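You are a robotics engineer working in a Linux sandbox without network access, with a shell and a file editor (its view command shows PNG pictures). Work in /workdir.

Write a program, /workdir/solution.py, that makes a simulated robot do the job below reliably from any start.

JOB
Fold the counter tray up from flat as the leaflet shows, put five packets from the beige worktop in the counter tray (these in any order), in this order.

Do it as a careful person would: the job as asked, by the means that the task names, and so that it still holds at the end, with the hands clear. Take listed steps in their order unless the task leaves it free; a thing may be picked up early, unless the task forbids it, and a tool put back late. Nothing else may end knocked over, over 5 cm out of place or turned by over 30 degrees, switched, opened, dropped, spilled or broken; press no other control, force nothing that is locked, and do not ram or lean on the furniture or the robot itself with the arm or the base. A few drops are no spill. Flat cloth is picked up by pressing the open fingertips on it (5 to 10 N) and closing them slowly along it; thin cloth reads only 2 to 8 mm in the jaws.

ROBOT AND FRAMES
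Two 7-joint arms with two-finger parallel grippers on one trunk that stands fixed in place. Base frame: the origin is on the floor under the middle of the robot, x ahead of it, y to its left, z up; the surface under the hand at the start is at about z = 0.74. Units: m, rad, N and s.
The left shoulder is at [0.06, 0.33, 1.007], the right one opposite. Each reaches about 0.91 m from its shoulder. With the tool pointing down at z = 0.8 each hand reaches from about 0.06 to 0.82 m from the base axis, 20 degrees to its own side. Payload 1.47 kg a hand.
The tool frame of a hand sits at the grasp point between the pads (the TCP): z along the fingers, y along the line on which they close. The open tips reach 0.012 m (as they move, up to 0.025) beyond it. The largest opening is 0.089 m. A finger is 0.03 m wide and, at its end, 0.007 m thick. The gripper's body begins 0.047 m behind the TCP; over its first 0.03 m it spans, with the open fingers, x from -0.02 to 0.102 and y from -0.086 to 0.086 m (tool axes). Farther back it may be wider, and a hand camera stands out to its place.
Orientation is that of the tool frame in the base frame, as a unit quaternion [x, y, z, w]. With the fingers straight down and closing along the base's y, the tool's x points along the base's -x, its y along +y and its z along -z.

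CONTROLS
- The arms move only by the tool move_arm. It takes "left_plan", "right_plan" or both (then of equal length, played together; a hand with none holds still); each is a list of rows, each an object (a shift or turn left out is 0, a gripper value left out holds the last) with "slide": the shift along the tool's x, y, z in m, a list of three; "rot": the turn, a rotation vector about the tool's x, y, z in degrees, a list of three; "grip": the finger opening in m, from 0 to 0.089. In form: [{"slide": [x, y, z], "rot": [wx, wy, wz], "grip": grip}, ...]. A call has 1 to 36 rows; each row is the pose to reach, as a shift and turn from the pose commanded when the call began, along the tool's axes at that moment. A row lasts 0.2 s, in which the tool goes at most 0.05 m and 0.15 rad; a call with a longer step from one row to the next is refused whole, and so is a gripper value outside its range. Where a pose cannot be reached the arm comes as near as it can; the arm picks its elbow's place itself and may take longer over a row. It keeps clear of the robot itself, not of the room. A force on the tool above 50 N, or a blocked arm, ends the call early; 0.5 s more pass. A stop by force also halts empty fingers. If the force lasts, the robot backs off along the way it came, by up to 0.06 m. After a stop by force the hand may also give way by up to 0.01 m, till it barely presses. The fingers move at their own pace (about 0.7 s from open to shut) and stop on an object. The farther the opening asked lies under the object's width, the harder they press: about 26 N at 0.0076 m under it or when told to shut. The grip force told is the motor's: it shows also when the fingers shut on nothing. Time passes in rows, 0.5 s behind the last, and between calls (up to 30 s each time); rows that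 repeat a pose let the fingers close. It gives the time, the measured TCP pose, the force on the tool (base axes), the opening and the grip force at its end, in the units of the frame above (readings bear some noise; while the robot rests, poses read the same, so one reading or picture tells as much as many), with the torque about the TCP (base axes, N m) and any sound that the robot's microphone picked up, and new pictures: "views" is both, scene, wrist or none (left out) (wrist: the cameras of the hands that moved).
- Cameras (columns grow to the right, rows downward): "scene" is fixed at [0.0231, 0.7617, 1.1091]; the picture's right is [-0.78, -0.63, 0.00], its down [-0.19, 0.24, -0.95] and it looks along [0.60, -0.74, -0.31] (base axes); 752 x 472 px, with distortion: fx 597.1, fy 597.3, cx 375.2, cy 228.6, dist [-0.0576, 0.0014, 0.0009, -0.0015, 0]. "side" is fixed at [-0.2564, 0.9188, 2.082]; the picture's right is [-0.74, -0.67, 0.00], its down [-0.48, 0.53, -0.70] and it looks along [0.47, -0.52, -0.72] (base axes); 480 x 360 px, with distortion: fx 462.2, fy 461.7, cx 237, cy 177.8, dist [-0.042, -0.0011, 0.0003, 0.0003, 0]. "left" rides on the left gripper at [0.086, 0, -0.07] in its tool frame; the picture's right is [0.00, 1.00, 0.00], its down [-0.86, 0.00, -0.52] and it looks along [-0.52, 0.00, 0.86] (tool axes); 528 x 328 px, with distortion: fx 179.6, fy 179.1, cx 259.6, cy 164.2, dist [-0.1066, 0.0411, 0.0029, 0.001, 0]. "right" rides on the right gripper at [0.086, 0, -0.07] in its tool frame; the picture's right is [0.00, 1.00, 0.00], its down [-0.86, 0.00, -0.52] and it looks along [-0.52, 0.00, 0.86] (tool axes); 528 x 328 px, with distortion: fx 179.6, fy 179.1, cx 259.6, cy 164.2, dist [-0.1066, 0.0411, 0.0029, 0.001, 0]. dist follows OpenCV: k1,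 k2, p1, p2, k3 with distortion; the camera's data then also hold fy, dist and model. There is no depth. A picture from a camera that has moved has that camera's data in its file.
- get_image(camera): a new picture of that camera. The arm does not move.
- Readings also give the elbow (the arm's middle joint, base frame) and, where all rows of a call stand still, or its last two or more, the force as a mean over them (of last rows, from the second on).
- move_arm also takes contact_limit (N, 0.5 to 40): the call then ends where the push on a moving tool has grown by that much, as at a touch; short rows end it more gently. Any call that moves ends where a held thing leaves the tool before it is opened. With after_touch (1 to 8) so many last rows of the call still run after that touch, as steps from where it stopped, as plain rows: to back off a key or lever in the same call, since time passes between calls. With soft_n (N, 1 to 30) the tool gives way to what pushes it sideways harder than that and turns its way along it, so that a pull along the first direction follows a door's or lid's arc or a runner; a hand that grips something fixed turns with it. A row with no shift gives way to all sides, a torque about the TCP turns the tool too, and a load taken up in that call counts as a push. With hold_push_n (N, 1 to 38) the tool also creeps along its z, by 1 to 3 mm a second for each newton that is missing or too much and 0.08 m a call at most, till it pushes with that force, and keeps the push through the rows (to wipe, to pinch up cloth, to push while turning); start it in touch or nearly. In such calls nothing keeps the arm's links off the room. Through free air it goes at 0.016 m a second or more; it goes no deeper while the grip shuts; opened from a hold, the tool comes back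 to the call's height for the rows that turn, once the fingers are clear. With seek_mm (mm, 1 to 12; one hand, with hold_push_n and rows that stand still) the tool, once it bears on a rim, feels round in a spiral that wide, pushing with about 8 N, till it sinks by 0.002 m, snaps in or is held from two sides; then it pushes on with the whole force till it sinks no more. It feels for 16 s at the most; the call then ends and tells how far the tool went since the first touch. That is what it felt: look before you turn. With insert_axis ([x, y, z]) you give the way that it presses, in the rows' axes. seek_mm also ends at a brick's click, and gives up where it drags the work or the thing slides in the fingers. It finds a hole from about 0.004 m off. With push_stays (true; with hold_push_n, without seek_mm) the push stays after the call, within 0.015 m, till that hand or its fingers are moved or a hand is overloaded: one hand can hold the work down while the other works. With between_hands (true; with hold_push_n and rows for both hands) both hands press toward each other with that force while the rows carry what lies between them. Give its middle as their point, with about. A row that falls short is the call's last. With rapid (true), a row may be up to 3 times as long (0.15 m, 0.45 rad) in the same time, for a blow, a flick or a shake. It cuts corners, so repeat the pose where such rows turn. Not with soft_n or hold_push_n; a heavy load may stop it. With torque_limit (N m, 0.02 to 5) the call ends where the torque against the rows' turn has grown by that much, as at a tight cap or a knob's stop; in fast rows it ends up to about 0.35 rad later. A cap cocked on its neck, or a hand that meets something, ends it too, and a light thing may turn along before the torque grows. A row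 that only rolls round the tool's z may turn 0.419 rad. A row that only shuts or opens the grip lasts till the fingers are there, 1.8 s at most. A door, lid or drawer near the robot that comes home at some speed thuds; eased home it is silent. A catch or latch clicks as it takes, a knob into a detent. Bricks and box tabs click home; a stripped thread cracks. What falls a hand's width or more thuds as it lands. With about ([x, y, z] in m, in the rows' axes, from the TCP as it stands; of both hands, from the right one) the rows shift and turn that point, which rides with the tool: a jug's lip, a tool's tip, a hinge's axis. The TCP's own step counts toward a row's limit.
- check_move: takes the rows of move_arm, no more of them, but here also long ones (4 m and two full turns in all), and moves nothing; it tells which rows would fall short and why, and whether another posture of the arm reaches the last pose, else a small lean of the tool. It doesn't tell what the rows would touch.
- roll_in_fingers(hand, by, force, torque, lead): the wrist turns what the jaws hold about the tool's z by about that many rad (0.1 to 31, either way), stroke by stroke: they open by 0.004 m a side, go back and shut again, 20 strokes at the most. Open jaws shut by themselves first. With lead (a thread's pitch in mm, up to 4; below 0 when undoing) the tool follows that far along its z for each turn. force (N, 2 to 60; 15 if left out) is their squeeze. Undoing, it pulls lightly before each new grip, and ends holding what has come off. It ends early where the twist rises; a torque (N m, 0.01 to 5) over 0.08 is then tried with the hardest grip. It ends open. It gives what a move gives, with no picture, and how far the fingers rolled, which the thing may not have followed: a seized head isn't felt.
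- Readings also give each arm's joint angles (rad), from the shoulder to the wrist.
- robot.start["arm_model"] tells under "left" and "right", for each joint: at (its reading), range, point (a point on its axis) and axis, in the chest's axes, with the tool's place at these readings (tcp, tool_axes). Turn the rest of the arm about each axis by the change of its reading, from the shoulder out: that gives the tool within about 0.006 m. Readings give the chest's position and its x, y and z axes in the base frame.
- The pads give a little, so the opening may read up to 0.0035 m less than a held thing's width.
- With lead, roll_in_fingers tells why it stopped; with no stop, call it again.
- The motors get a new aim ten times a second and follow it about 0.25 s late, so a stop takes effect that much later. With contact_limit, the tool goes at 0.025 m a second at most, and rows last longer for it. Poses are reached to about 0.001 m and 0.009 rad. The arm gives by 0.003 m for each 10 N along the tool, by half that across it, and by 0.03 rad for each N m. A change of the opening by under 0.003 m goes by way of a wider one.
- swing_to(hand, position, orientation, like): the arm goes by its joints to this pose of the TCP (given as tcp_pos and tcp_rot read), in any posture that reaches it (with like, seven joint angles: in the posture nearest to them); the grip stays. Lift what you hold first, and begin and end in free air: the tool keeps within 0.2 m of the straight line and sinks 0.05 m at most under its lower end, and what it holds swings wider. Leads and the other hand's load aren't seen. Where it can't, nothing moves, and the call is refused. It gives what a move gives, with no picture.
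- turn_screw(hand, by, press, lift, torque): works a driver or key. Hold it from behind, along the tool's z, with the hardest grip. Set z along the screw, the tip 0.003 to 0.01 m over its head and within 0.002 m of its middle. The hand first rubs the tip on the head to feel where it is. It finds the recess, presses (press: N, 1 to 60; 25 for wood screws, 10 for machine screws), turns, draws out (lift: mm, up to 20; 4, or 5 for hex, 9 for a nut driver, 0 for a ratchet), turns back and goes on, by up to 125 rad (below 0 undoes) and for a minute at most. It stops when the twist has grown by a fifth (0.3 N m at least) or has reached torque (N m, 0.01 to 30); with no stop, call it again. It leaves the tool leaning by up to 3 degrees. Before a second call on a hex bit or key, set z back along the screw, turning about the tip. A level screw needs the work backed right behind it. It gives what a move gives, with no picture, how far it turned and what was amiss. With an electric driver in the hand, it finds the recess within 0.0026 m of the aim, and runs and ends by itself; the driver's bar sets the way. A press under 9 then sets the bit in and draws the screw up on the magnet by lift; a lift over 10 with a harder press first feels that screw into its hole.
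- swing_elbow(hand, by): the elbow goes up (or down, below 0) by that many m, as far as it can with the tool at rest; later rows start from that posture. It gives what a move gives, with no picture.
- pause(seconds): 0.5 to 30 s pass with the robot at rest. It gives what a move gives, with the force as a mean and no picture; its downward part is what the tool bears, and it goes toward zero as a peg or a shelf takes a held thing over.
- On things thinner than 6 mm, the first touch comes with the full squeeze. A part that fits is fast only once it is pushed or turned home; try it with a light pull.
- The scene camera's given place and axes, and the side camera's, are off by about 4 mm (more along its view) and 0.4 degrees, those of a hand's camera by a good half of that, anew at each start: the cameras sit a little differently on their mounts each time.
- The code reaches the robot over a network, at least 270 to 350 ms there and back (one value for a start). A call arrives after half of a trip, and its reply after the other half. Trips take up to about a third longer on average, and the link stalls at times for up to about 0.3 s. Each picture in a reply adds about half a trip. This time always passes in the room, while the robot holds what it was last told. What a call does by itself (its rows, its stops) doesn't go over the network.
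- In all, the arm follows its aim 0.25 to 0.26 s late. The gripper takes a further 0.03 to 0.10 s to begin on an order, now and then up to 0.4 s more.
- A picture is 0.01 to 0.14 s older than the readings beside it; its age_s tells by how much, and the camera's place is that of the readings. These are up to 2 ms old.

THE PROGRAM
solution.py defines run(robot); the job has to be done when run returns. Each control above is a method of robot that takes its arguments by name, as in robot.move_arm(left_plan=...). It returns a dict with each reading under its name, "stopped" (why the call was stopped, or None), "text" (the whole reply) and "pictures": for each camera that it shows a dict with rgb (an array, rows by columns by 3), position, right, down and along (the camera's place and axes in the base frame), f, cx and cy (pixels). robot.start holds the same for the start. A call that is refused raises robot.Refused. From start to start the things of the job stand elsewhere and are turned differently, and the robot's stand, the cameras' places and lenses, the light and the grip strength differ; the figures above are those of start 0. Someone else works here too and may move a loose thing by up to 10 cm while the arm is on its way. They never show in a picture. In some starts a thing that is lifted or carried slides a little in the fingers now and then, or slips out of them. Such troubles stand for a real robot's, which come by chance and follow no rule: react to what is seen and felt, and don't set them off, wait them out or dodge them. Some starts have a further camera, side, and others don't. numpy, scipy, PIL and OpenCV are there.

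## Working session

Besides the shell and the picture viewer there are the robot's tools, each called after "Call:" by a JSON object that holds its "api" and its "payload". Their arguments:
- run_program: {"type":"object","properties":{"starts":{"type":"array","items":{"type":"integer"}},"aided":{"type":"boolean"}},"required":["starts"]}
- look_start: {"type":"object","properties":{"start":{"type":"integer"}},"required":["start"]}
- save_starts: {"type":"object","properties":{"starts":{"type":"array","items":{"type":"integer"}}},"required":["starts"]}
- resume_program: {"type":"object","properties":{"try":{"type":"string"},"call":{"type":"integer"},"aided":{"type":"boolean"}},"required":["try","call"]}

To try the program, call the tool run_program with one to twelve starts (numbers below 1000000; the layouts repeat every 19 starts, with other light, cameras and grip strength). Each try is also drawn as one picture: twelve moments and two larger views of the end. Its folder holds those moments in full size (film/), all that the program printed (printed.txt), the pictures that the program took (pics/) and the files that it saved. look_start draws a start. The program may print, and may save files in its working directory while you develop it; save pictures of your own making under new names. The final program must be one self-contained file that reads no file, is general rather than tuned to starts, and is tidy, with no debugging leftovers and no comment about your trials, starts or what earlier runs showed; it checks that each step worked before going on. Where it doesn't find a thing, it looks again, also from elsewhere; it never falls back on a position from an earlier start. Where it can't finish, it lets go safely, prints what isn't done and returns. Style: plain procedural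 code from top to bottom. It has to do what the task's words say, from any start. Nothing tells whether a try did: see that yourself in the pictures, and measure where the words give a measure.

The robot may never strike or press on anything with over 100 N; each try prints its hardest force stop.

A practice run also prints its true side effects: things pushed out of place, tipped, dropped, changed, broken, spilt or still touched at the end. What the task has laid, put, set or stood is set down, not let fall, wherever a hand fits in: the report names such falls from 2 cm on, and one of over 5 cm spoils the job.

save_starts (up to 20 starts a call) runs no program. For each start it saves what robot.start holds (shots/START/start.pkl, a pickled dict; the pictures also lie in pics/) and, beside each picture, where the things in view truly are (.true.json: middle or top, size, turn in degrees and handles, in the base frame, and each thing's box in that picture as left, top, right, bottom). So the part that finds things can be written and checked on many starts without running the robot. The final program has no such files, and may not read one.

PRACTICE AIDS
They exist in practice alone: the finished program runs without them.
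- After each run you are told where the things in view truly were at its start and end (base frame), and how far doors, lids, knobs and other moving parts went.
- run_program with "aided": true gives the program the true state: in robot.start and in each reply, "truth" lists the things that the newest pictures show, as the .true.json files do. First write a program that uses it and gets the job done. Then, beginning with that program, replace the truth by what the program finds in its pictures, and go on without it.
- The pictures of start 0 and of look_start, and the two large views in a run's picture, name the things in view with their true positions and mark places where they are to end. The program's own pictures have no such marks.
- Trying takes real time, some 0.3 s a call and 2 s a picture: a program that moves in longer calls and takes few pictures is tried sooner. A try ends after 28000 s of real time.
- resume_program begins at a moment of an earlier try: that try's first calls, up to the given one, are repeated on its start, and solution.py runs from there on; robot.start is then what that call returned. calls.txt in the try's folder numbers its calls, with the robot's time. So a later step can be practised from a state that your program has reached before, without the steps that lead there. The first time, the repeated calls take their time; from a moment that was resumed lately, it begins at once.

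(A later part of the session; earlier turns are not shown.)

```bash
cd /workdir && cat src/3_motion.py src/4_survey.py
```

```text
# ---------------------------------------------------------------- moving

def measured(hand):
    reply = state["reply"]
    rotation = Rotation.from_quat(reply[hand + "_tcp_rot"]).as_matrix()
    return np.array(reply[hand + "_tcp_pos"]), rotation, reply[hand + "_finger_gap"]


def force_on(hand):
    return np.array(state["reply"][hand + "_contact_force"])


def tip_length(opening):
    """How far the fingertips reach beyond the TCP."""
    return np.sqrt(0.0549 ** 2 - (opening / 2 - 0.0093) ** 2) - 0.0297


def pointing_down(camera):
    """The tool with its fingers straight down and its camera on that side."""
    x = unit([camera[0], camera[1], 0])
    return np.column_stack([x, np.cross(-UP, x), -UP])


def leaning(way, degrees):
    """The turn that tips the wrist that way."""
    return turn(np.cross(UP, way), degrees)


def tips_at(point, rotation, opening=0.0):
    """The pose with that point midway between the fingertips."""
    return point - rotation[:, 2] * tip_length(opening), rotation, opening


def pad_at(point, rotation, opening, way):
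    """The pose in which the pad of the finger that is farther that way ends at the point."""
    return tips_at(point - rotation[:, 1] * np.sign(rotation[:, 1] @ way) * opening / 2, rotation, opening)


def raised(pose, height):
    return pose[0] + UP * height, pose[1], pose[2]


def opened(pose, opening):
    return pose[0], pose[1], opening


def stretch(hand, pose):
    """How far the wrist is from the shoulder."""
    return np.linalg.norm(pose[0] - WRIST * pose[1][:, 2] - SHOULDER * (1, SIDE[hand], 1), axis=-1)


def within_reach(hand, pose):
    """The pose, drawn toward the shoulder as far as the arm needs."""
    home = unit((SHOULDER * (1, SIDE[hand], 1) - pose[0]) * (1, 1, 0))
    return pose[0] + home * 1.1 * max(stretch(hand, pose) - REACH + 0.02, 0), pose[1], pose[2]


def jacobian(hand):
    model = state["robot"].start["arm_model"][hand]
    rotation, shift, points, joint_axes = np.eye(3), np.zeros(3), [], []
    for point, axis, at, now in zip(model["point"], model["axis"], model["at"], state["reply"][hand + "_joint angles"]):
        points.append(rotation @ point + shift)
        joint_axes.append(unit(rotation @ axis))
        joint = Rotation.from_rotvec(joint_axes[-1] * (now - at)).as_matrix()
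        rotation, shift = joint @ rotation, joint @ (shift - points[-1]) + points[-1]
    return np.vstack([np.cross(joint_axes, rotation @ model["tcp"] + shift - points).T, np.transpose(joint_axes)])


def braced(hand, pose, force, at=None, torque=np.zeros(3)):
    """The pose to ask for so that the yielding arm stands at pose while the force acts on it at that point."""
    J = jacobian(hand)
    torque = torque if at is None else np.cross(at - pose[0], force)
    give = J @ (JOINT_GIVE * (J.T @ np.r_[force, torque]))
    return pose[0] - give[:3], Rotation.from_rotvec(-give[3:]).as_matrix() @ pose[1], pose[2]


def angle_between(a, b):
    return Rotation.from_matrix(a[1].T @ b[1]).magnitude()


def between(a, b, share):
    rotation = Rotation.from_rotvec(Rotation.from_matrix(a[1].T @ b[1]).as_rotvec() * share).as_matrix()
    return a[0] + share * (b[0] - a[0]), a[1] @ rotation, a[2] + share * (b[2] - a[2])


def short_rows(goals, step):
    """The way from the hands' aims through the goals, cut into rows that the arms accept."""
    rows = []
    for a, b in zip([state["aim"]] + goals, goals):
        count = max(max(np.linalg.norm(b[hand][0] - a[hand][0]) / step, angle_between(a[hand], b[hand]) / 0.14) for hand in b)
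        count = max(int(np.ceil(count - 1e-6)), 1)
        rows += [{hand: between(a[hand], b[hand], (i + 1) / count) for hand in b} for i in range(count)]
    return rows


def plan_for(hand, rows):
    """The rows as move_arm takes them. The opening goes in steps that the fingers take without a detour."""
    position, rotation, opening = state["aim"][hand]
    plan, final = [], rows[-1][hand][2]
    for goal in (row[hand] for row in rows):
        plan.append({"slide": (rotation.T @ (goal[0] - position)).tolist(),
                     "rot": Rotation.from_matrix(rotation.T @ goal[1]).as_rotvec(degrees=True).tolist()})
        grip = final if abs(final - goal[2]) < GRIP_STEP else goal[2]
        if abs(grip - opening) > (GRIP_STEP if len(plan) < len(rows) else 1e-6):
            plan[-1]["grip"] = opening = float(np.clip(grip, 0, 0.089))
    return plan


def take_reply(reply):
    state["reply"] = reply
    state["clicks"] += str(reply.get("heard")).count("click")


def move(ways, step=0.04, **options):
    """Take each hand through its list of poses, both in step. False if a touch or the loss of a load broke in."""
    count = max(len(way) for way in ways.values())
    rows = [{hand: way[min(i, len(way) - 1)] for hand, way in ways.items()} for i in range(count)]
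    kept, short = True, False
    while rows:
        rows = short_rows(rows, step)
        done = min(len(rows), 36)
        plans = {hand + "_plan": plan_for(hand, rows[:done]) for hand in ways}
        try:
            take_reply(state["robot"].move_arm(views="none", **plans, **options))
        except state["robot"].Refused as refusal:
            raise Failed(f"a move was refused ({refusal})")
        stopped = state["reply"]["stopped"]
        if stopped:
            done = int((re.findall(r"row (\d+)", stopped) + [done])[0])
        misses = []
        for hand in ways:
            asked = rows[done - 1][hand]
            felt = braced(hand, measured(hand), force_on(hand), torque=state["reply"][hand + "_torque"])
            misses.append(max(np.linalg.norm(felt[0] - asked[0]), angle_between(felt, asked) / 10))
            astray = misses[-1] > 0.003 and np.linalg.norm(force_on(hand)) < 2.5
            state["aim"][hand] = opened(felt, asked[2]) if stopped or astray or "hold_push_n" in options else asked
        if stopped and "as much as was asked" in stopped:
            return False
        if stopped and "left the tool" not in stopped:
            raise Failed(stopped)
        again, short = short, done == len(rows) and max(misses) > 0.01 and "out of reach" in state["reply"]["text"]
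        if short and again:
            raise Failed("a pose was out of reach")
        kept = kept and not stopped
        rows = rows[done:] or (rows[-1:] if stopped or short else [])
    return kept


def wait(seconds):
    for _ in range(int(np.ceil(seconds / 30))):
        take_reply(state["robot"].pause(seconds=min(seconds, 30)))


def heading_of(hand, rotation):
    """Where the camera stands: 0 is away from the robot, 90 toward the other hand. The wrist turns from -140 to 220."""
    return (140 - SIDE[hand] * np.degrees(np.arctan2(rotation[1, 0], rotation[0, 0]))) % 360 - 140


def wound_heading(hand):
    """The hand's heading now, with the whole turns that its last joint tells of."""
    heading = heading_of(hand, measured(hand)[1])
    return heading - 360 * round((heading + np.degrees(state["reply"][hand + "_joint angles"][6])) / 360)


def travel(goals, height=CRUISE):
    """Take the hands up, over everything on the worktop and down to their goals."""
    ways = {}
    for hand, goal in goals.items():
        now = opened(measured(hand), state["aim"][hand][2])
        a, b = (raised(pose, max(state["table"] + height - pose[0][2], 0)) for pose in (now, goal))
        if np.linalg.norm((goal[0] - now[0])[:2]) < 0.02 and angle_between(now, goal) < 0.2:
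            a = b = now
        spin = SIDE[hand] * (wound_heading(hand) - heading_of(hand, goal[1]))
        rest = Rotation.from_matrix(goal[1] @ (turn(UP, spin) @ now[1]).T).as_rotvec()
        shares = np.linspace(0, 1, 4) if a is not now or abs(spin) > 90 else []
        ways[hand] = [now] * 2 * int(np.linalg.norm(force_on(hand)) > 4)
        ways[hand] += [(a[0] + t * (b[0] - a[0]), Rotation.from_rotvec(rest * t).as_matrix() @ turn(UP, spin * t) @ now[1],
                        now[2] + t * (goal[2] - now[2])) for t in shares] + [goal]
    kept = move(ways)
    if any(np.linalg.norm(state["aim"][hand][0] - goal[0]) > 1e-6 for hand, goal in goals.items()):
        kept = move({hand: [goal] for hand, goal in goals.items()}) and kept
    return kept


def lower(goals):
    """Take the hands down slowly to goals where they should meet nothing."""
    if not move({hand: [goal] for hand, goal in goals.items()}, 0.01, contact_limit=6):
        raise Failed("something was in the hand's way")


def feel_down(poses):
    """Lower the hands to poses in which they should just touch. Gives how much higher each one does."""
    heights, found = dict.fromkeys(poses, 0.003), {}
    while len(found) < len(poses):
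        move({hand: [raised(pose, found.get(hand, heights[hand]))] for hand, pose in poses.items()}, 0.01)
        for hand in set(poses) - set(found):
            if force_on(hand)[2] > 2.5:
                found[hand] = heights[hand] + force_on(hand)[2] / STIFFNESS
            elif heights[hand] < -0.008:
                raise Failed("the fingers felt nothing under them")
            heights[hand] -= 0.0015
    return found

# ---------------------------------------------------------------- finding the things

MAP_STEP = 0.005
WORKTOP = (0.58, 0), (0.34, 0.68)
STANDS = (0, 0.23, 0.2), (0.08, 0.34, 0.2), (0.06, 0.2, 0.28)
# Boxes round the tray's middle as half sizes (u, v): what the flat blank covers, and what the folding hands need.
BLANK = (FLAP_EDGE + 0.004, HALF_WIDTH), (EAR_HINGE + EAR, HALF_WIDTH + WALL)
FLANKS = ((0.305, 0.02),)
WORKSPACE = (0.325, 0.028), (0.275, 0.085), (0.24, 0.155), (0.05, 0.2)


def look(hands=HANDS):
    return [make_view(hand, state["robot"].get_image(camera=hand)["pictures"][hand]) for hand in hands]


def look_around(ahead, apart, height):
    """Pictures of the worktop to all sides, from two points that are that far ahead of the tray and to its sides."""
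    x, y = np.clip(state["tray"][0] - 0.03, 0.42, 0.52) + ahead, np.clip(state["tray"][1], -0.1, 0.1)
    views = []
    for camera in (150, 75, 0, -90):
        travel({hand: (np.array([x, y + side * apart, state["table"] + height]), pointing_down(heading_2d(-side * camera)), PAD_OPENING)
                for hand, side in SIDE.items()})
        views += look()
    return views


def map_worktop(views):
    """Note how far each spot of the worktop is from its edge, and from what stands at its back."""
    grid = worktop_grid(MAP_STEP)
    bare = np.max([sample(view["ground"], project(view, grid)) for view in views], axis=0) > 0.5
    labels = ndimage.label(ndimage.binary_opening(bare, iterations=2))[0]
    covered = clearance(state["tray"], grid, BLANK) < 0.01
    bare = np.isin(labels, labels[ndimage.binary_dilation(covered, iterations=2)]) & (labels > 0)
    top = np.zeros(bare.shape, np.uint8)
    cv2.fillConvexPoly(top, cv2.convexHull(np.argwhere(bare)[:, ::-1].astype(np.int32)), 1)
    for packet in state["packets"]:
        covered |= clearance(packet, grid, PACKET_BOX) < 0.025
    free = ndimage.binary_fill_holes(ndimage.binary_closing(bare | covered)) & (top > 0)
    state["to_edge"] = ndimage.distance_transform_edt(top) * MAP_STEP
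    state["to_back"] = ndimage.distance_transform_edt(free | (grid[..., 0] < state["tray"][0] + 0.05)) * MAP_STEP


def room(name, points):
    cells = (points[..., :2] - worktop_grid(MAP_STEP)[0, 0, :2]) / MAP_STEP
    return ndimage.map_coordinates(state[name], np.moveaxis(cells, -1, 0), order=1)


def survey():
    """Find the flat tray, the errors of the cameras' mounts, the packets and the free worktop."""
    first = [make_view(hand, state["robot"].start["pictures"][hand]) for hand in HANDS]
    state["tray"] = search_tray(first, (0.58, 0, 0), (0.2, 0.3, 1.5))
    for i, stand in enumerate(STANDS):
        views = look_around(*stand)
        state["tray"] = search_tray(views, state["tray"], (0.14 + 0.08 * i, 0.14 + 0.08 * i, 0.5 + 0.5 * i))
        state["packets"] = find_packets(views, *WORKTOP, PACKET_COUNT)
        found = fit_tray(views, state["tray"], mounts=True)
        if found:
            state["tray"] = found[0]
            state["packets"] = find_packets(views, *WORKTOP, PACKET_COUNT)
            if len(state["packets"]) == PACKET_COUNT or stand == STANDS[-1]:
                return map_worktop(views)
    raise Failed("the flat tray was not found")


def lookout(hand, height=0.17, along=0.17, across=0.0):
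    """A pose over the hand's end of the tray from which its camera sees all of it."""
    c, u, v = axes(state["tray"])
    point = c + (u * along + v * across) * SIDE[hand] + UP * height
    return within_reach(hand, (point, pointing_down(u * SIDE[hand]), PAD_OPENING))


def look_inside():
    """Find the packets in the tray from right above it."""
    c, u, v = axes(state["tray"])
    travel({hand: within_reach(hand, (c + u * side * 0.125 - v * 0.04 + UP * 0.14, pointing_down(v), PAD_OPENING))
            for hand, side in SIDE.items()})
    state["inside"] = find_inside(look())


def locate_tray(free=()):
    """Find the tray anew, with the angles of its raised walls and of the creases named in free."""
    free = sorted({*free, *[("wall", side) for side in (1, -1) if state["folds"]["wall", side] > 5]}, reverse=True)
    believed = state["folds"]
    for i, height in enumerate((0.17, 0.22, 0.27)):
        travel({hand: lookout(hand, height, across=np.copysign(0.06, state["tray"][2]) * (-1) ** i) for hand in HANDS})
        views = look()
        state["folds"] = dict(believed)
        place = search_tray(views, state["tray"], (0.14 + 0.04 * i, 0.14 + 0.04 * i, 0.6 + 0.4 * i))
        for _ in range(2):
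            place, *_ = fit_outline(views, lambda x: tray_parts(x, state["folds"]), place, (0.02, 0.02, 0.1), packet_parts(state["packets"]))
            scan_folds(views, place, free)
        found = fit_tray(views, place, free)
        if found:
            state["tray"] = found[0]
            state["folds"].update(found[1])
            return
    state["folds"] = believed
    raise Failed("the tray was not found")


def confirm_tray(hands):
    """Look once more just before a touch, and follow a small shift of the tray."""
    found = fit_tray(look(hands), state["tray"])
    if not found or np.abs((found[0] - state["tray"]) * (1, 1, 0.15)).max() > 0.015:
        raise Failed("the tray was not where it had been seen")
    state["tray"] = found[0]


def is_locked(end):
    return state["tabs"][end] >= 2


def take_stock():
    """Find the tray, the angles of its creases and every packet anew."""
    locate_tray([name for name in state["folds"] if name[0] == "wall" or not is_locked(name[-1])])
    if is_locked(1) and is_locked(-1):
        look_inside()
    missing = PACKET_COUNT - len(state["inside"])
    state["packets"] = []
    for stand in STANDS:
        if len(state["packets"]) < missing:
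            found = find_packets(look_around(*stand), *WORKTOP, missing)
            state["packets"] += [a for a in found if all(np.linalg.norm((a - b)[:2]) > 0.03 for b in state["packets"])]
    del state["packets"][missing:]
```

```bash
cd /workdir && cat src/5_fold.py
```

```text
# ---------------------------------------------------------------- folding

PAD_OPENING, NARROW, HOLD, SPRUNG = 0.056, 0.03, 13, 55.0
# A pry, stage by stage: the panel's angle, the hand's added lean (degrees) and the squeeze (N).
WALL_PRY = ((0, -2, 22), (4, -5, 27), (8, -9, 31), (14, -14, 34), (22, -20, 37), (28, -20, 37), (35, -16, 33), (42, -10, 27), (48, -4, 22))
END_PRY = ((0, 0, 14), (5, -2, 16), (10, -4, 17), (15, -4, 17), (25, -4, 15), (35, -4, 13), (45, -4, 11))
# The bend of a long wall: its angle, the pad's overlap (m), the lean, the opening and the push on the pad (out, up).
BEND = np.array([(15, 0.011, 0, PAD_OPENING, 26, 4), (30, 0.012, -5, PAD_OPENING, 22, 4), (45, 0.014, -10, PAD_OPENING, 16, 5),
                 (65, 0.016, -10, PAD_OPENING, 12, 5), (100, 0.014, -10, NARROW, 11, 6), (130, 0.011, 14, NARROW, 10, 8),
                 (148, 0.011, 14, NARROW, 7, 11)])
# The roll of an end flap: the outer wall's angle, the inner wall's angle to it and the hand's lean (degrees).
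ROLL = ((0, 14, 12), (2, 24, 20), (10, 28, 22), (20, 30, 25), (30, 33, 25), (40, 36, 25), (50, 39, 25),
        (60, 43, 25), (70, 48, 25), (80, 54, 25), (88, 60, 26), (90, 70, 27))
# The tuck after it: the inner pad's gap to the end wall and its height, the outer pad's gap (m) and the lean (degrees).
TUCK = ((0.033, 0.071, 0.006, 25), (0.034, 0.06, 0.003, 20), (0.034, 0.048, 0.003, 10), (0.034, 0.041, 0.003, 0),
        (0.0305, 0.033, 0.003, 0), (0.024, 0.0255, 0.002, 0), (0.024, 0.0075, 0.002, 0))
# The way to the tuck for a rolled flap that has sprung open: the outer pad's place (u, height), the lean and the opening.
GATHER = ((0.235, 0.035, 25, 0.089), (0.19, 0.043, 32, 0.089), (0.156, 0.047, 38, 0.089), (0.156, 0.047, 38, 0.058))


def pad_pose(hand, out, camera, at, lean, push=(0, 0), side=0, opening=PAD_OPENING, finger=1):
    """The pose with the outer finger's pad (or the inner one's: finger -1) ending at (out, up) from the tray's middle.

    The wrist leans outward by lean and toward the camera by side; the card pushes on the pad with (out, up) newtons.
    """
    point = axes(state["tray"])[0] + out * at[0] + UP * at[1]
    rotation = leaning(out, lean) @ leaning(camera, side) @ pointing_down(camera)
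    return braced(hand, pad_at(point, rotation, opening, out * finger), out * push[0] + UP * push[1], point)


def on_panel(edge, angle, lean, overlap, push=0):
    """Where a pad ends that bears on a panel with its edge at (out, up), and the force on it."""
    along = heading_2d(max(angle, 90 - lean))
    normal = np.array([along[1], -along[0]])
    at = edge - along * overlap + normal * CARD / 2
    return (at[0], max(at[1], 0.001 + 0.007 * np.sin(np.radians(lean)))), lean, normal * push


def hold_tray(hand):
    """Press the floor down with the shut fingertips, at the hand's own end."""
    c, u, _ = axes(state["tray"])
    point = c + u * SIDE[hand] * 0.1 + UP * CARD
    pose = tips_at(point, pointing_down(u * SIDE[hand]))
    travel({hand: raised(pose, 0.075)})
    confirm_tray([OTHER[hand]])
    lower({hand: raised(pose, 0.008)})
    move({hand: [raised(pose, 0.002), pose, braced(hand, pose, UP * HOLD * 0.6, point)]}, 0.005)
    for _ in range(4):
        if abs(HOLD - force_on(hand)[2]) > 1.5:
            move({hand: [braced(hand, state["aim"][hand], UP * (HOLD - force_on(hand)[2]), point)]})
    if force_on(hand)[2] < HOLD / 2:
        raise Failed("the holding hand did not reach the tray's floor")
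    confirm_tray([OTHER[hand]])


def flap_angles(hand):
    return [state["folds"][crease, SIDE[hand]] for crease in FLAP]


def is_rolled(hand):
    return sum(flap_angles(hand)[1:]) > 60


def at_walls(hand):
    """The way out over the hand's long wall, the side for its camera, how far out the card ends, its lean and opening."""
    _, u, v = axes(state["tray"])
    side = 1 if hand == state["back"] else -1
    cos, sin = heading_2d(min(state["folds"]["wall", side], 90))
    fingers = (18, NARROW) if state["folds"]["wall", side] > 70 else (4.5, PAD_OPENING)
    return v * side, u * SIDE[hand], HALF_WIDTH + (WALL + 0.001) * cos * (fingers[1] > NARROW) + CARD / 2 * sin, *fingers


def at_ends(hand):
    """The same for the hand's end."""
    _, u, v = axes(state["tray"])
    edge = flap_line(*flap_angles(hand))[:, 0].max()
    sprung = is_rolled(hand) and not is_locked(SIDE[hand])
    return u * SIDE[hand], v, edge + (CARD if is_rolled(hand) else -0.0005), 4.5, 0.085 if sprung else PAD_OPENING


def flank(at, sides):
    """Set a pad down on the worktop just outside each of two opposite edges of the card, each hand leaning sideways as given.

    Gives a function for a hand's pose with its pad that far out and up from the edge, under that push and leaning more.
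    """
    heights = {hand: 0.015 * np.sin(np.radians(max(-side, 0))) for hand, side in sides.items()}

    def pose(hand, out=0, up=0, push=(0, 0), more=0, wider=0):
        way, camera, edge, lean, opening = at(hand)
        return pad_pose(hand, way, camera, (edge + out - push[0] * PAD_GIVE, up + heights[hand]), lean + more, push, sides[hand], opening + wider)

    travel({hand: pose(hand, 0.008, 0.09) for hand in HANDS})
    confirm_tray(HANDS)
    lower({hand: pose(hand, 0.008, 0.007) for hand in HANDS})
    for hand, height in feel_down({hand: pose(hand, 0.008) for hand in HANDS}).items():
        heights[hand] += height
    return pose


def pry(hand, at, side, stages):
    """Squeeze the card between two pads and raise one, so that the flat panel there bends up. False if the pad lost it."""
    def play(part, step, wider=0):
        move({hand: [pose(hand, *(WALL * heading_2d(angle) - (WALL, 0)), (squeeze, 0.1 * angle if angle else 4), lean, wider) for angle, lean, squeeze in part],
              OTHER[hand]: [pose(OTHER[hand], 0, -sink, (squeeze, 10)) for _, _, squeeze in part]}, step)

    pose = flank(at, {hand: side, OTHER[hand]: 0})
    move({either: [pose(either, 0.008, 0, (0, 3)), pose(either, 0, 0, (2, 3))] for either in HANDS}, 0.004)
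    for sink in (0, 0.0015, 0.003):
        play(stages[:1], 0.004)
        if force_on(OTHER[hand])[2] > 7:
            break
    play(stages[1:] + stages[-1:] * 3, 0.04, 0.004)
    lifted = force_on(hand) @ at(hand)[0] > 3
    angle, lean, _ = stages[-1]
    play([(0.75 * angle, 0.6 * lean, 6), (0.5 * angle, 0.3 * lean, 0)], 0.04, 0.008)
    move({either: [pose(either, 0.005, 0.014, wider=0.012), pose(either, 0.009, 0.07, wider=0.024)] for either in HANDS})
    return lifted


def bend_wall(hand, side):
    """One pad stops the card at its opposite edge. The other bends a long wall well past upright, as card springs back."""
    def sweep(angles, efforts, step, gap=0.0):
        ways = {hand: [], OTHER[hand]: []}
        for angle, effort in zip(angles, efforts):
            overlap, lean, opening, *push = (np.interp(angle, BEND[:, 0], column) for column in BEND.T[1:])
            at = on_panel((HALF_WIDTH + gap, CARD / 2) + WALL * heading_2d(angle), angle, lean, overlap)[0]
            ways[hand].append(pad_pose(hand, *at_walls(hand)[:2], at, lean, effort * np.array(push), 6, opening))
            ways[OTHER[hand]].append(pose(OTHER[hand], push=(0, 5) + min(effort, 1) * push[0] * np.array([1, 0.3])))
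        move(ways, step)

    start, top = state["folds"]["wall", side], BEND[-1, 0]
    pose = flank(at_walls, dict.fromkeys(HANDS, 6))
    sweep([start], [0], 0.008, 0.008)
    angles = np.linspace(start, top, 14)
    sweep(angles, np.minimum((angles - start) / 25, 1), 0.007)
    for effort in np.linspace(1.2, 2.4, 7):
        if np.linalg.norm(force_on(hand)) < 18:
            sweep([top], [effort], 0.04)
    wait(30)
    sweep(np.linspace(top, 78, 7)[1:], (0.4, 0.2, 0, 0, 0, 0), 0.04)
    move({hand: [raised(state["aim"][hand], 0.06)] * 2,
          OTHER[hand]: [pose(OTHER[hand], 0.005, 0.014, wider=0.012), pose(OTHER[hand], 0.009, 0.07, wider=0.024)]})
    state["folds"].update({("wall", side): 90.0, ("ear", side, 1): -15.0, ("ear", side, -1): -15.0})
    locate_tray([("ear", side, 1), ("ear", side, -1)])


def fold_walls():
    """Pry each long wall off the worktop and bend it up. The far one is bent again if it has given way."""
    for side in (1, -1, 1):
        hand = state["back"] if side == 1 else OTHER[state["back"]]
        for _ in range(4):
            if state["folds"]["wall", side] < 25:
                pry(hand, at_walls, 6, WALL_PRY)
                locate_tray([("wall", side)])
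        for _ in range(2):
            if 20 < state["folds"]["wall", side] < 83:
                bend_wall(hand, side)
        if state["folds"]["wall", side] < 78:
            raise Failed("a long wall did not stay up")


def fold_ears(hand):
    """One hand holds the floor down. The other's shut fingers sweep both ears of its end in, past square."""
    hold_tray(OTHER[hand])
    c, u, v = axes(state["tray"])
    ears, start, top = [("ear", side, SIDE[hand]) for side in (1, -1)], -42, 152
    for side in (1, -1):
        end, out = u * SIDE[hand], v * side
        crease = c + end * EAR_HINGE + out * (HALF_WIDTH + 0.03 * heading_2d(state["folds"]["wall", side])[0])

        def on_ear(angle, push=0.0, gap=0.0):
            cos, sin = heading_2d(angle)
            normal = end * sin + out * cos
            point = crease + (end * cos - out * sin) * 0.04 + UP * 0.018
            point = point + normal * (0.015 * abs(sin) + 0.009 * abs(cos) + CARD / 2 + gap)
            return braced(hand, tips_at(point, pointing_down(end)), normal * push, point)

        travel({hand: raised(on_ear(start, gap=0.012), 0.06)})
        lower({hand: on_ear(start, gap=0.012)})
        move({hand: [on_ear(angle, 2) for angle in np.linspace(start, top, 14)]})
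        wait(5)
        move({hand: [on_ear(angle) for angle in np.linspace(top, 72, 6)] + [raised(on_ear(72), 0.085)]})
        state["folds"]["ear", side, SIDE[hand]] = 86.0
    locate_tray(ears)
    if min(state["folds"][ear] for ear in ears) < 45:
        raise Failed("an ear did not stay in")


def end_pose(hand, at, lean=0, push=(0, 0), **fingers):
    return pad_pose(hand, *at_ends(hand)[:2], at, lean, push, **fingers)


def roll_end(hand):
    """Raise the hand's end flap and roll it over the ears. The inner finger takes it over from the outer one."""
    def on_flap(outer, inner, lean, **fingers):
        outer, inner = max(outer, flap_angles(hand)[0]), max(inner, sum(flap_angles(hand)[1:]))
        edge = flap_line(outer, inner / 2, inner / 2)[3] - (farther * (1 - outer / 90), 0)
        return end_pose(hand, *on_panel(edge, outer + inner, lean, np.interp(outer, (2, 20), (0.017, 0.012)), 5), **fingers)

    outside, height = at_ends(hand)[2] + 0.009, max(flap_line(*flap_angles(hand))[3, 1] - 0.017, 0.002)
    travel({hand: end_pose(hand, (outside, height + 0.06), 8)})
    lower({hand: end_pose(hand, (outside, height + 0.004), 8)})
    move({hand: [end_pose(hand, (outside, height), 8)]}, 0.004)
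    for farther in np.linspace(0, 0.006, 5):
        move({hand: [on_flap(*ROLL[0])]}, 0.004)
        if force_on(hand) @ at_ends(hand)[0] > 3:
            break
    move({hand: [on_flap(*stage) for stage in ROLL[1:]]}, 0.006)
    move({hand: [on_flap(*ROLL[-1], opening=opening) for opening in np.linspace(0.05, 0, 10)]})
    move({hand: [on_flap(*ROLL[-1][:2], 15, opening=opening, finger=-1) for opening in np.linspace(0.004, 0.058, 10)]})


def astride(hand, gap, height, spare=0.0, lean=0):
    """The pose with a finger on each side of the end wall: the inner one that gap from it, the outer one that spare."""
    opening = (gap + 0.01 + spare) / np.cos(np.radians(lean))
    return end_pose(hand, (HALF_LENGTH - 0.0085 - gap, height), lean, opening=opening, finger=-1)


def lock_end(hand):
    """Tuck the flap in, pinch the end wall shut at its foot and draw its inner half down into the slots."""
    def draw(pose, depth):
        move({hand: [opened(pose, 0.004)] * 2 + [braced(hand, opened(raised(pose, -depth), 0.004), UP * 15)] * 4}, 0.002)

    clicks, low, high = state["clicks"], astride(hand, 0, 0.0055), astride(hand, 0, 0.015)
    move({hand: [astride(hand, *stage) for stage in TUCK]}, 0.004)
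    move({OTHER[hand]: [raised(opened(measured(OTHER[hand]), 0), height) for height in (0.005, 0.08)]})
    for _ in range(3):
        move({hand: [astride(hand, *TUCK[-1])] + [astride(hand, gap, 0.0055) for gap in (0.018, 0.012, 0.006, 0)] + [opened(low, 0)] * 2}, 0.004)
        for _ in range(5):
            if measured(hand)[2] > 4 * CARD:
                wait(2)
        if not 2 * CARD < measured(hand)[2] < 4 * CARD:
            raise Failed("the end wall did not close between the fingers")
        draw(low, 0.002)
        move({hand: [opened(low, 0.004)] + [opened(low, 0.018)] * 2 + [opened(high, 0.018)]}, 0.005)
        draw(high, 0.008)
        move({hand: [opened(raised(high, -0.005), opening) for opening in (0.004, 0.03, 0.03)]})
        if state["clicks"] > clicks:
            break
    move({hand: [raised(state["aim"][hand], 0.08)]})


def press_end(hand):
    """Press on the top of the end wall with the shut fingertips, so that its tabs go home."""
    c, u, v = axes(state["tray"])
    top = tips_at(c + u * SIDE[hand] * (HALF_LENGTH - 0.006) + UP * 0.056, pointing_down(v))
    travel({hand: raised(top, 0.03)})
    move({hand: [raised(top, 0.03)] * 3 + [raised(top, 0.008)]})
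    with contextlib.suppress(Failed):
        move({hand: [top, braced(hand, top, UP * 20)]}, 0.003)
        move({hand: [state["aim"][hand]] * 12}, hold_push_n=26)
    move({hand: [top, raised(top, 0.03)]}, 0.01)


def gather_end(hand):
    """Push a flap that has sprung open upright with the outer finger, and bring the inner one over it."""
    poses = [end_pose(hand, (out, up), lean, opening=opening) for out, up, lean, opening in GATHER]
    travel({hand: raised(poses[0], 0.08)})
    lower({hand: poses[0]})
    move({hand: poses[1:]}, 0.006)


def fold_end(hand):
    """One hand holds the floor down. The other rolls its end over and locks it: each of the two tabs has to click."""
    end, clicks = SIDE[hand], state["clicks"]
    if sum(flap_angles(hand)) < 35:
        if not pry(hand, at_ends, 0, END_PRY):
            raise Failed("an end flap stayed flat")
        state["folds"]["inner", end] = 12.0
        locate_tray()
    if not is_locked(end):
        hold_tray(OTHER[hand])
        try:
            if is_rolled(hand):
                gather_end(hand)
            else:
                roll_end(hand)
            lock_end(hand)
            press_end(hand)
        except Failed:
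            move({hand: [opened(measured(hand), 0.089)] * 2})
            raise
        finally:
            state["tabs"][end] += state["clicks"] - clicks
            state["folds"].update({(crease, end): 90.0 if is_locked(end) else SPRUNG for crease in FLAP})
    if not is_locked(end):
        raise Failed("the tabs did not click")
    state["folds"].update({("ear", side, end): 90.0 for side in (1, -1)})
    pressed, u, _ = axes(state["tray"])
    locate_tray()
    if abs((axes(state["tray"])[0] - pressed) @ u) > 0.004:
        press_end(hand)
        locate_tray()
```

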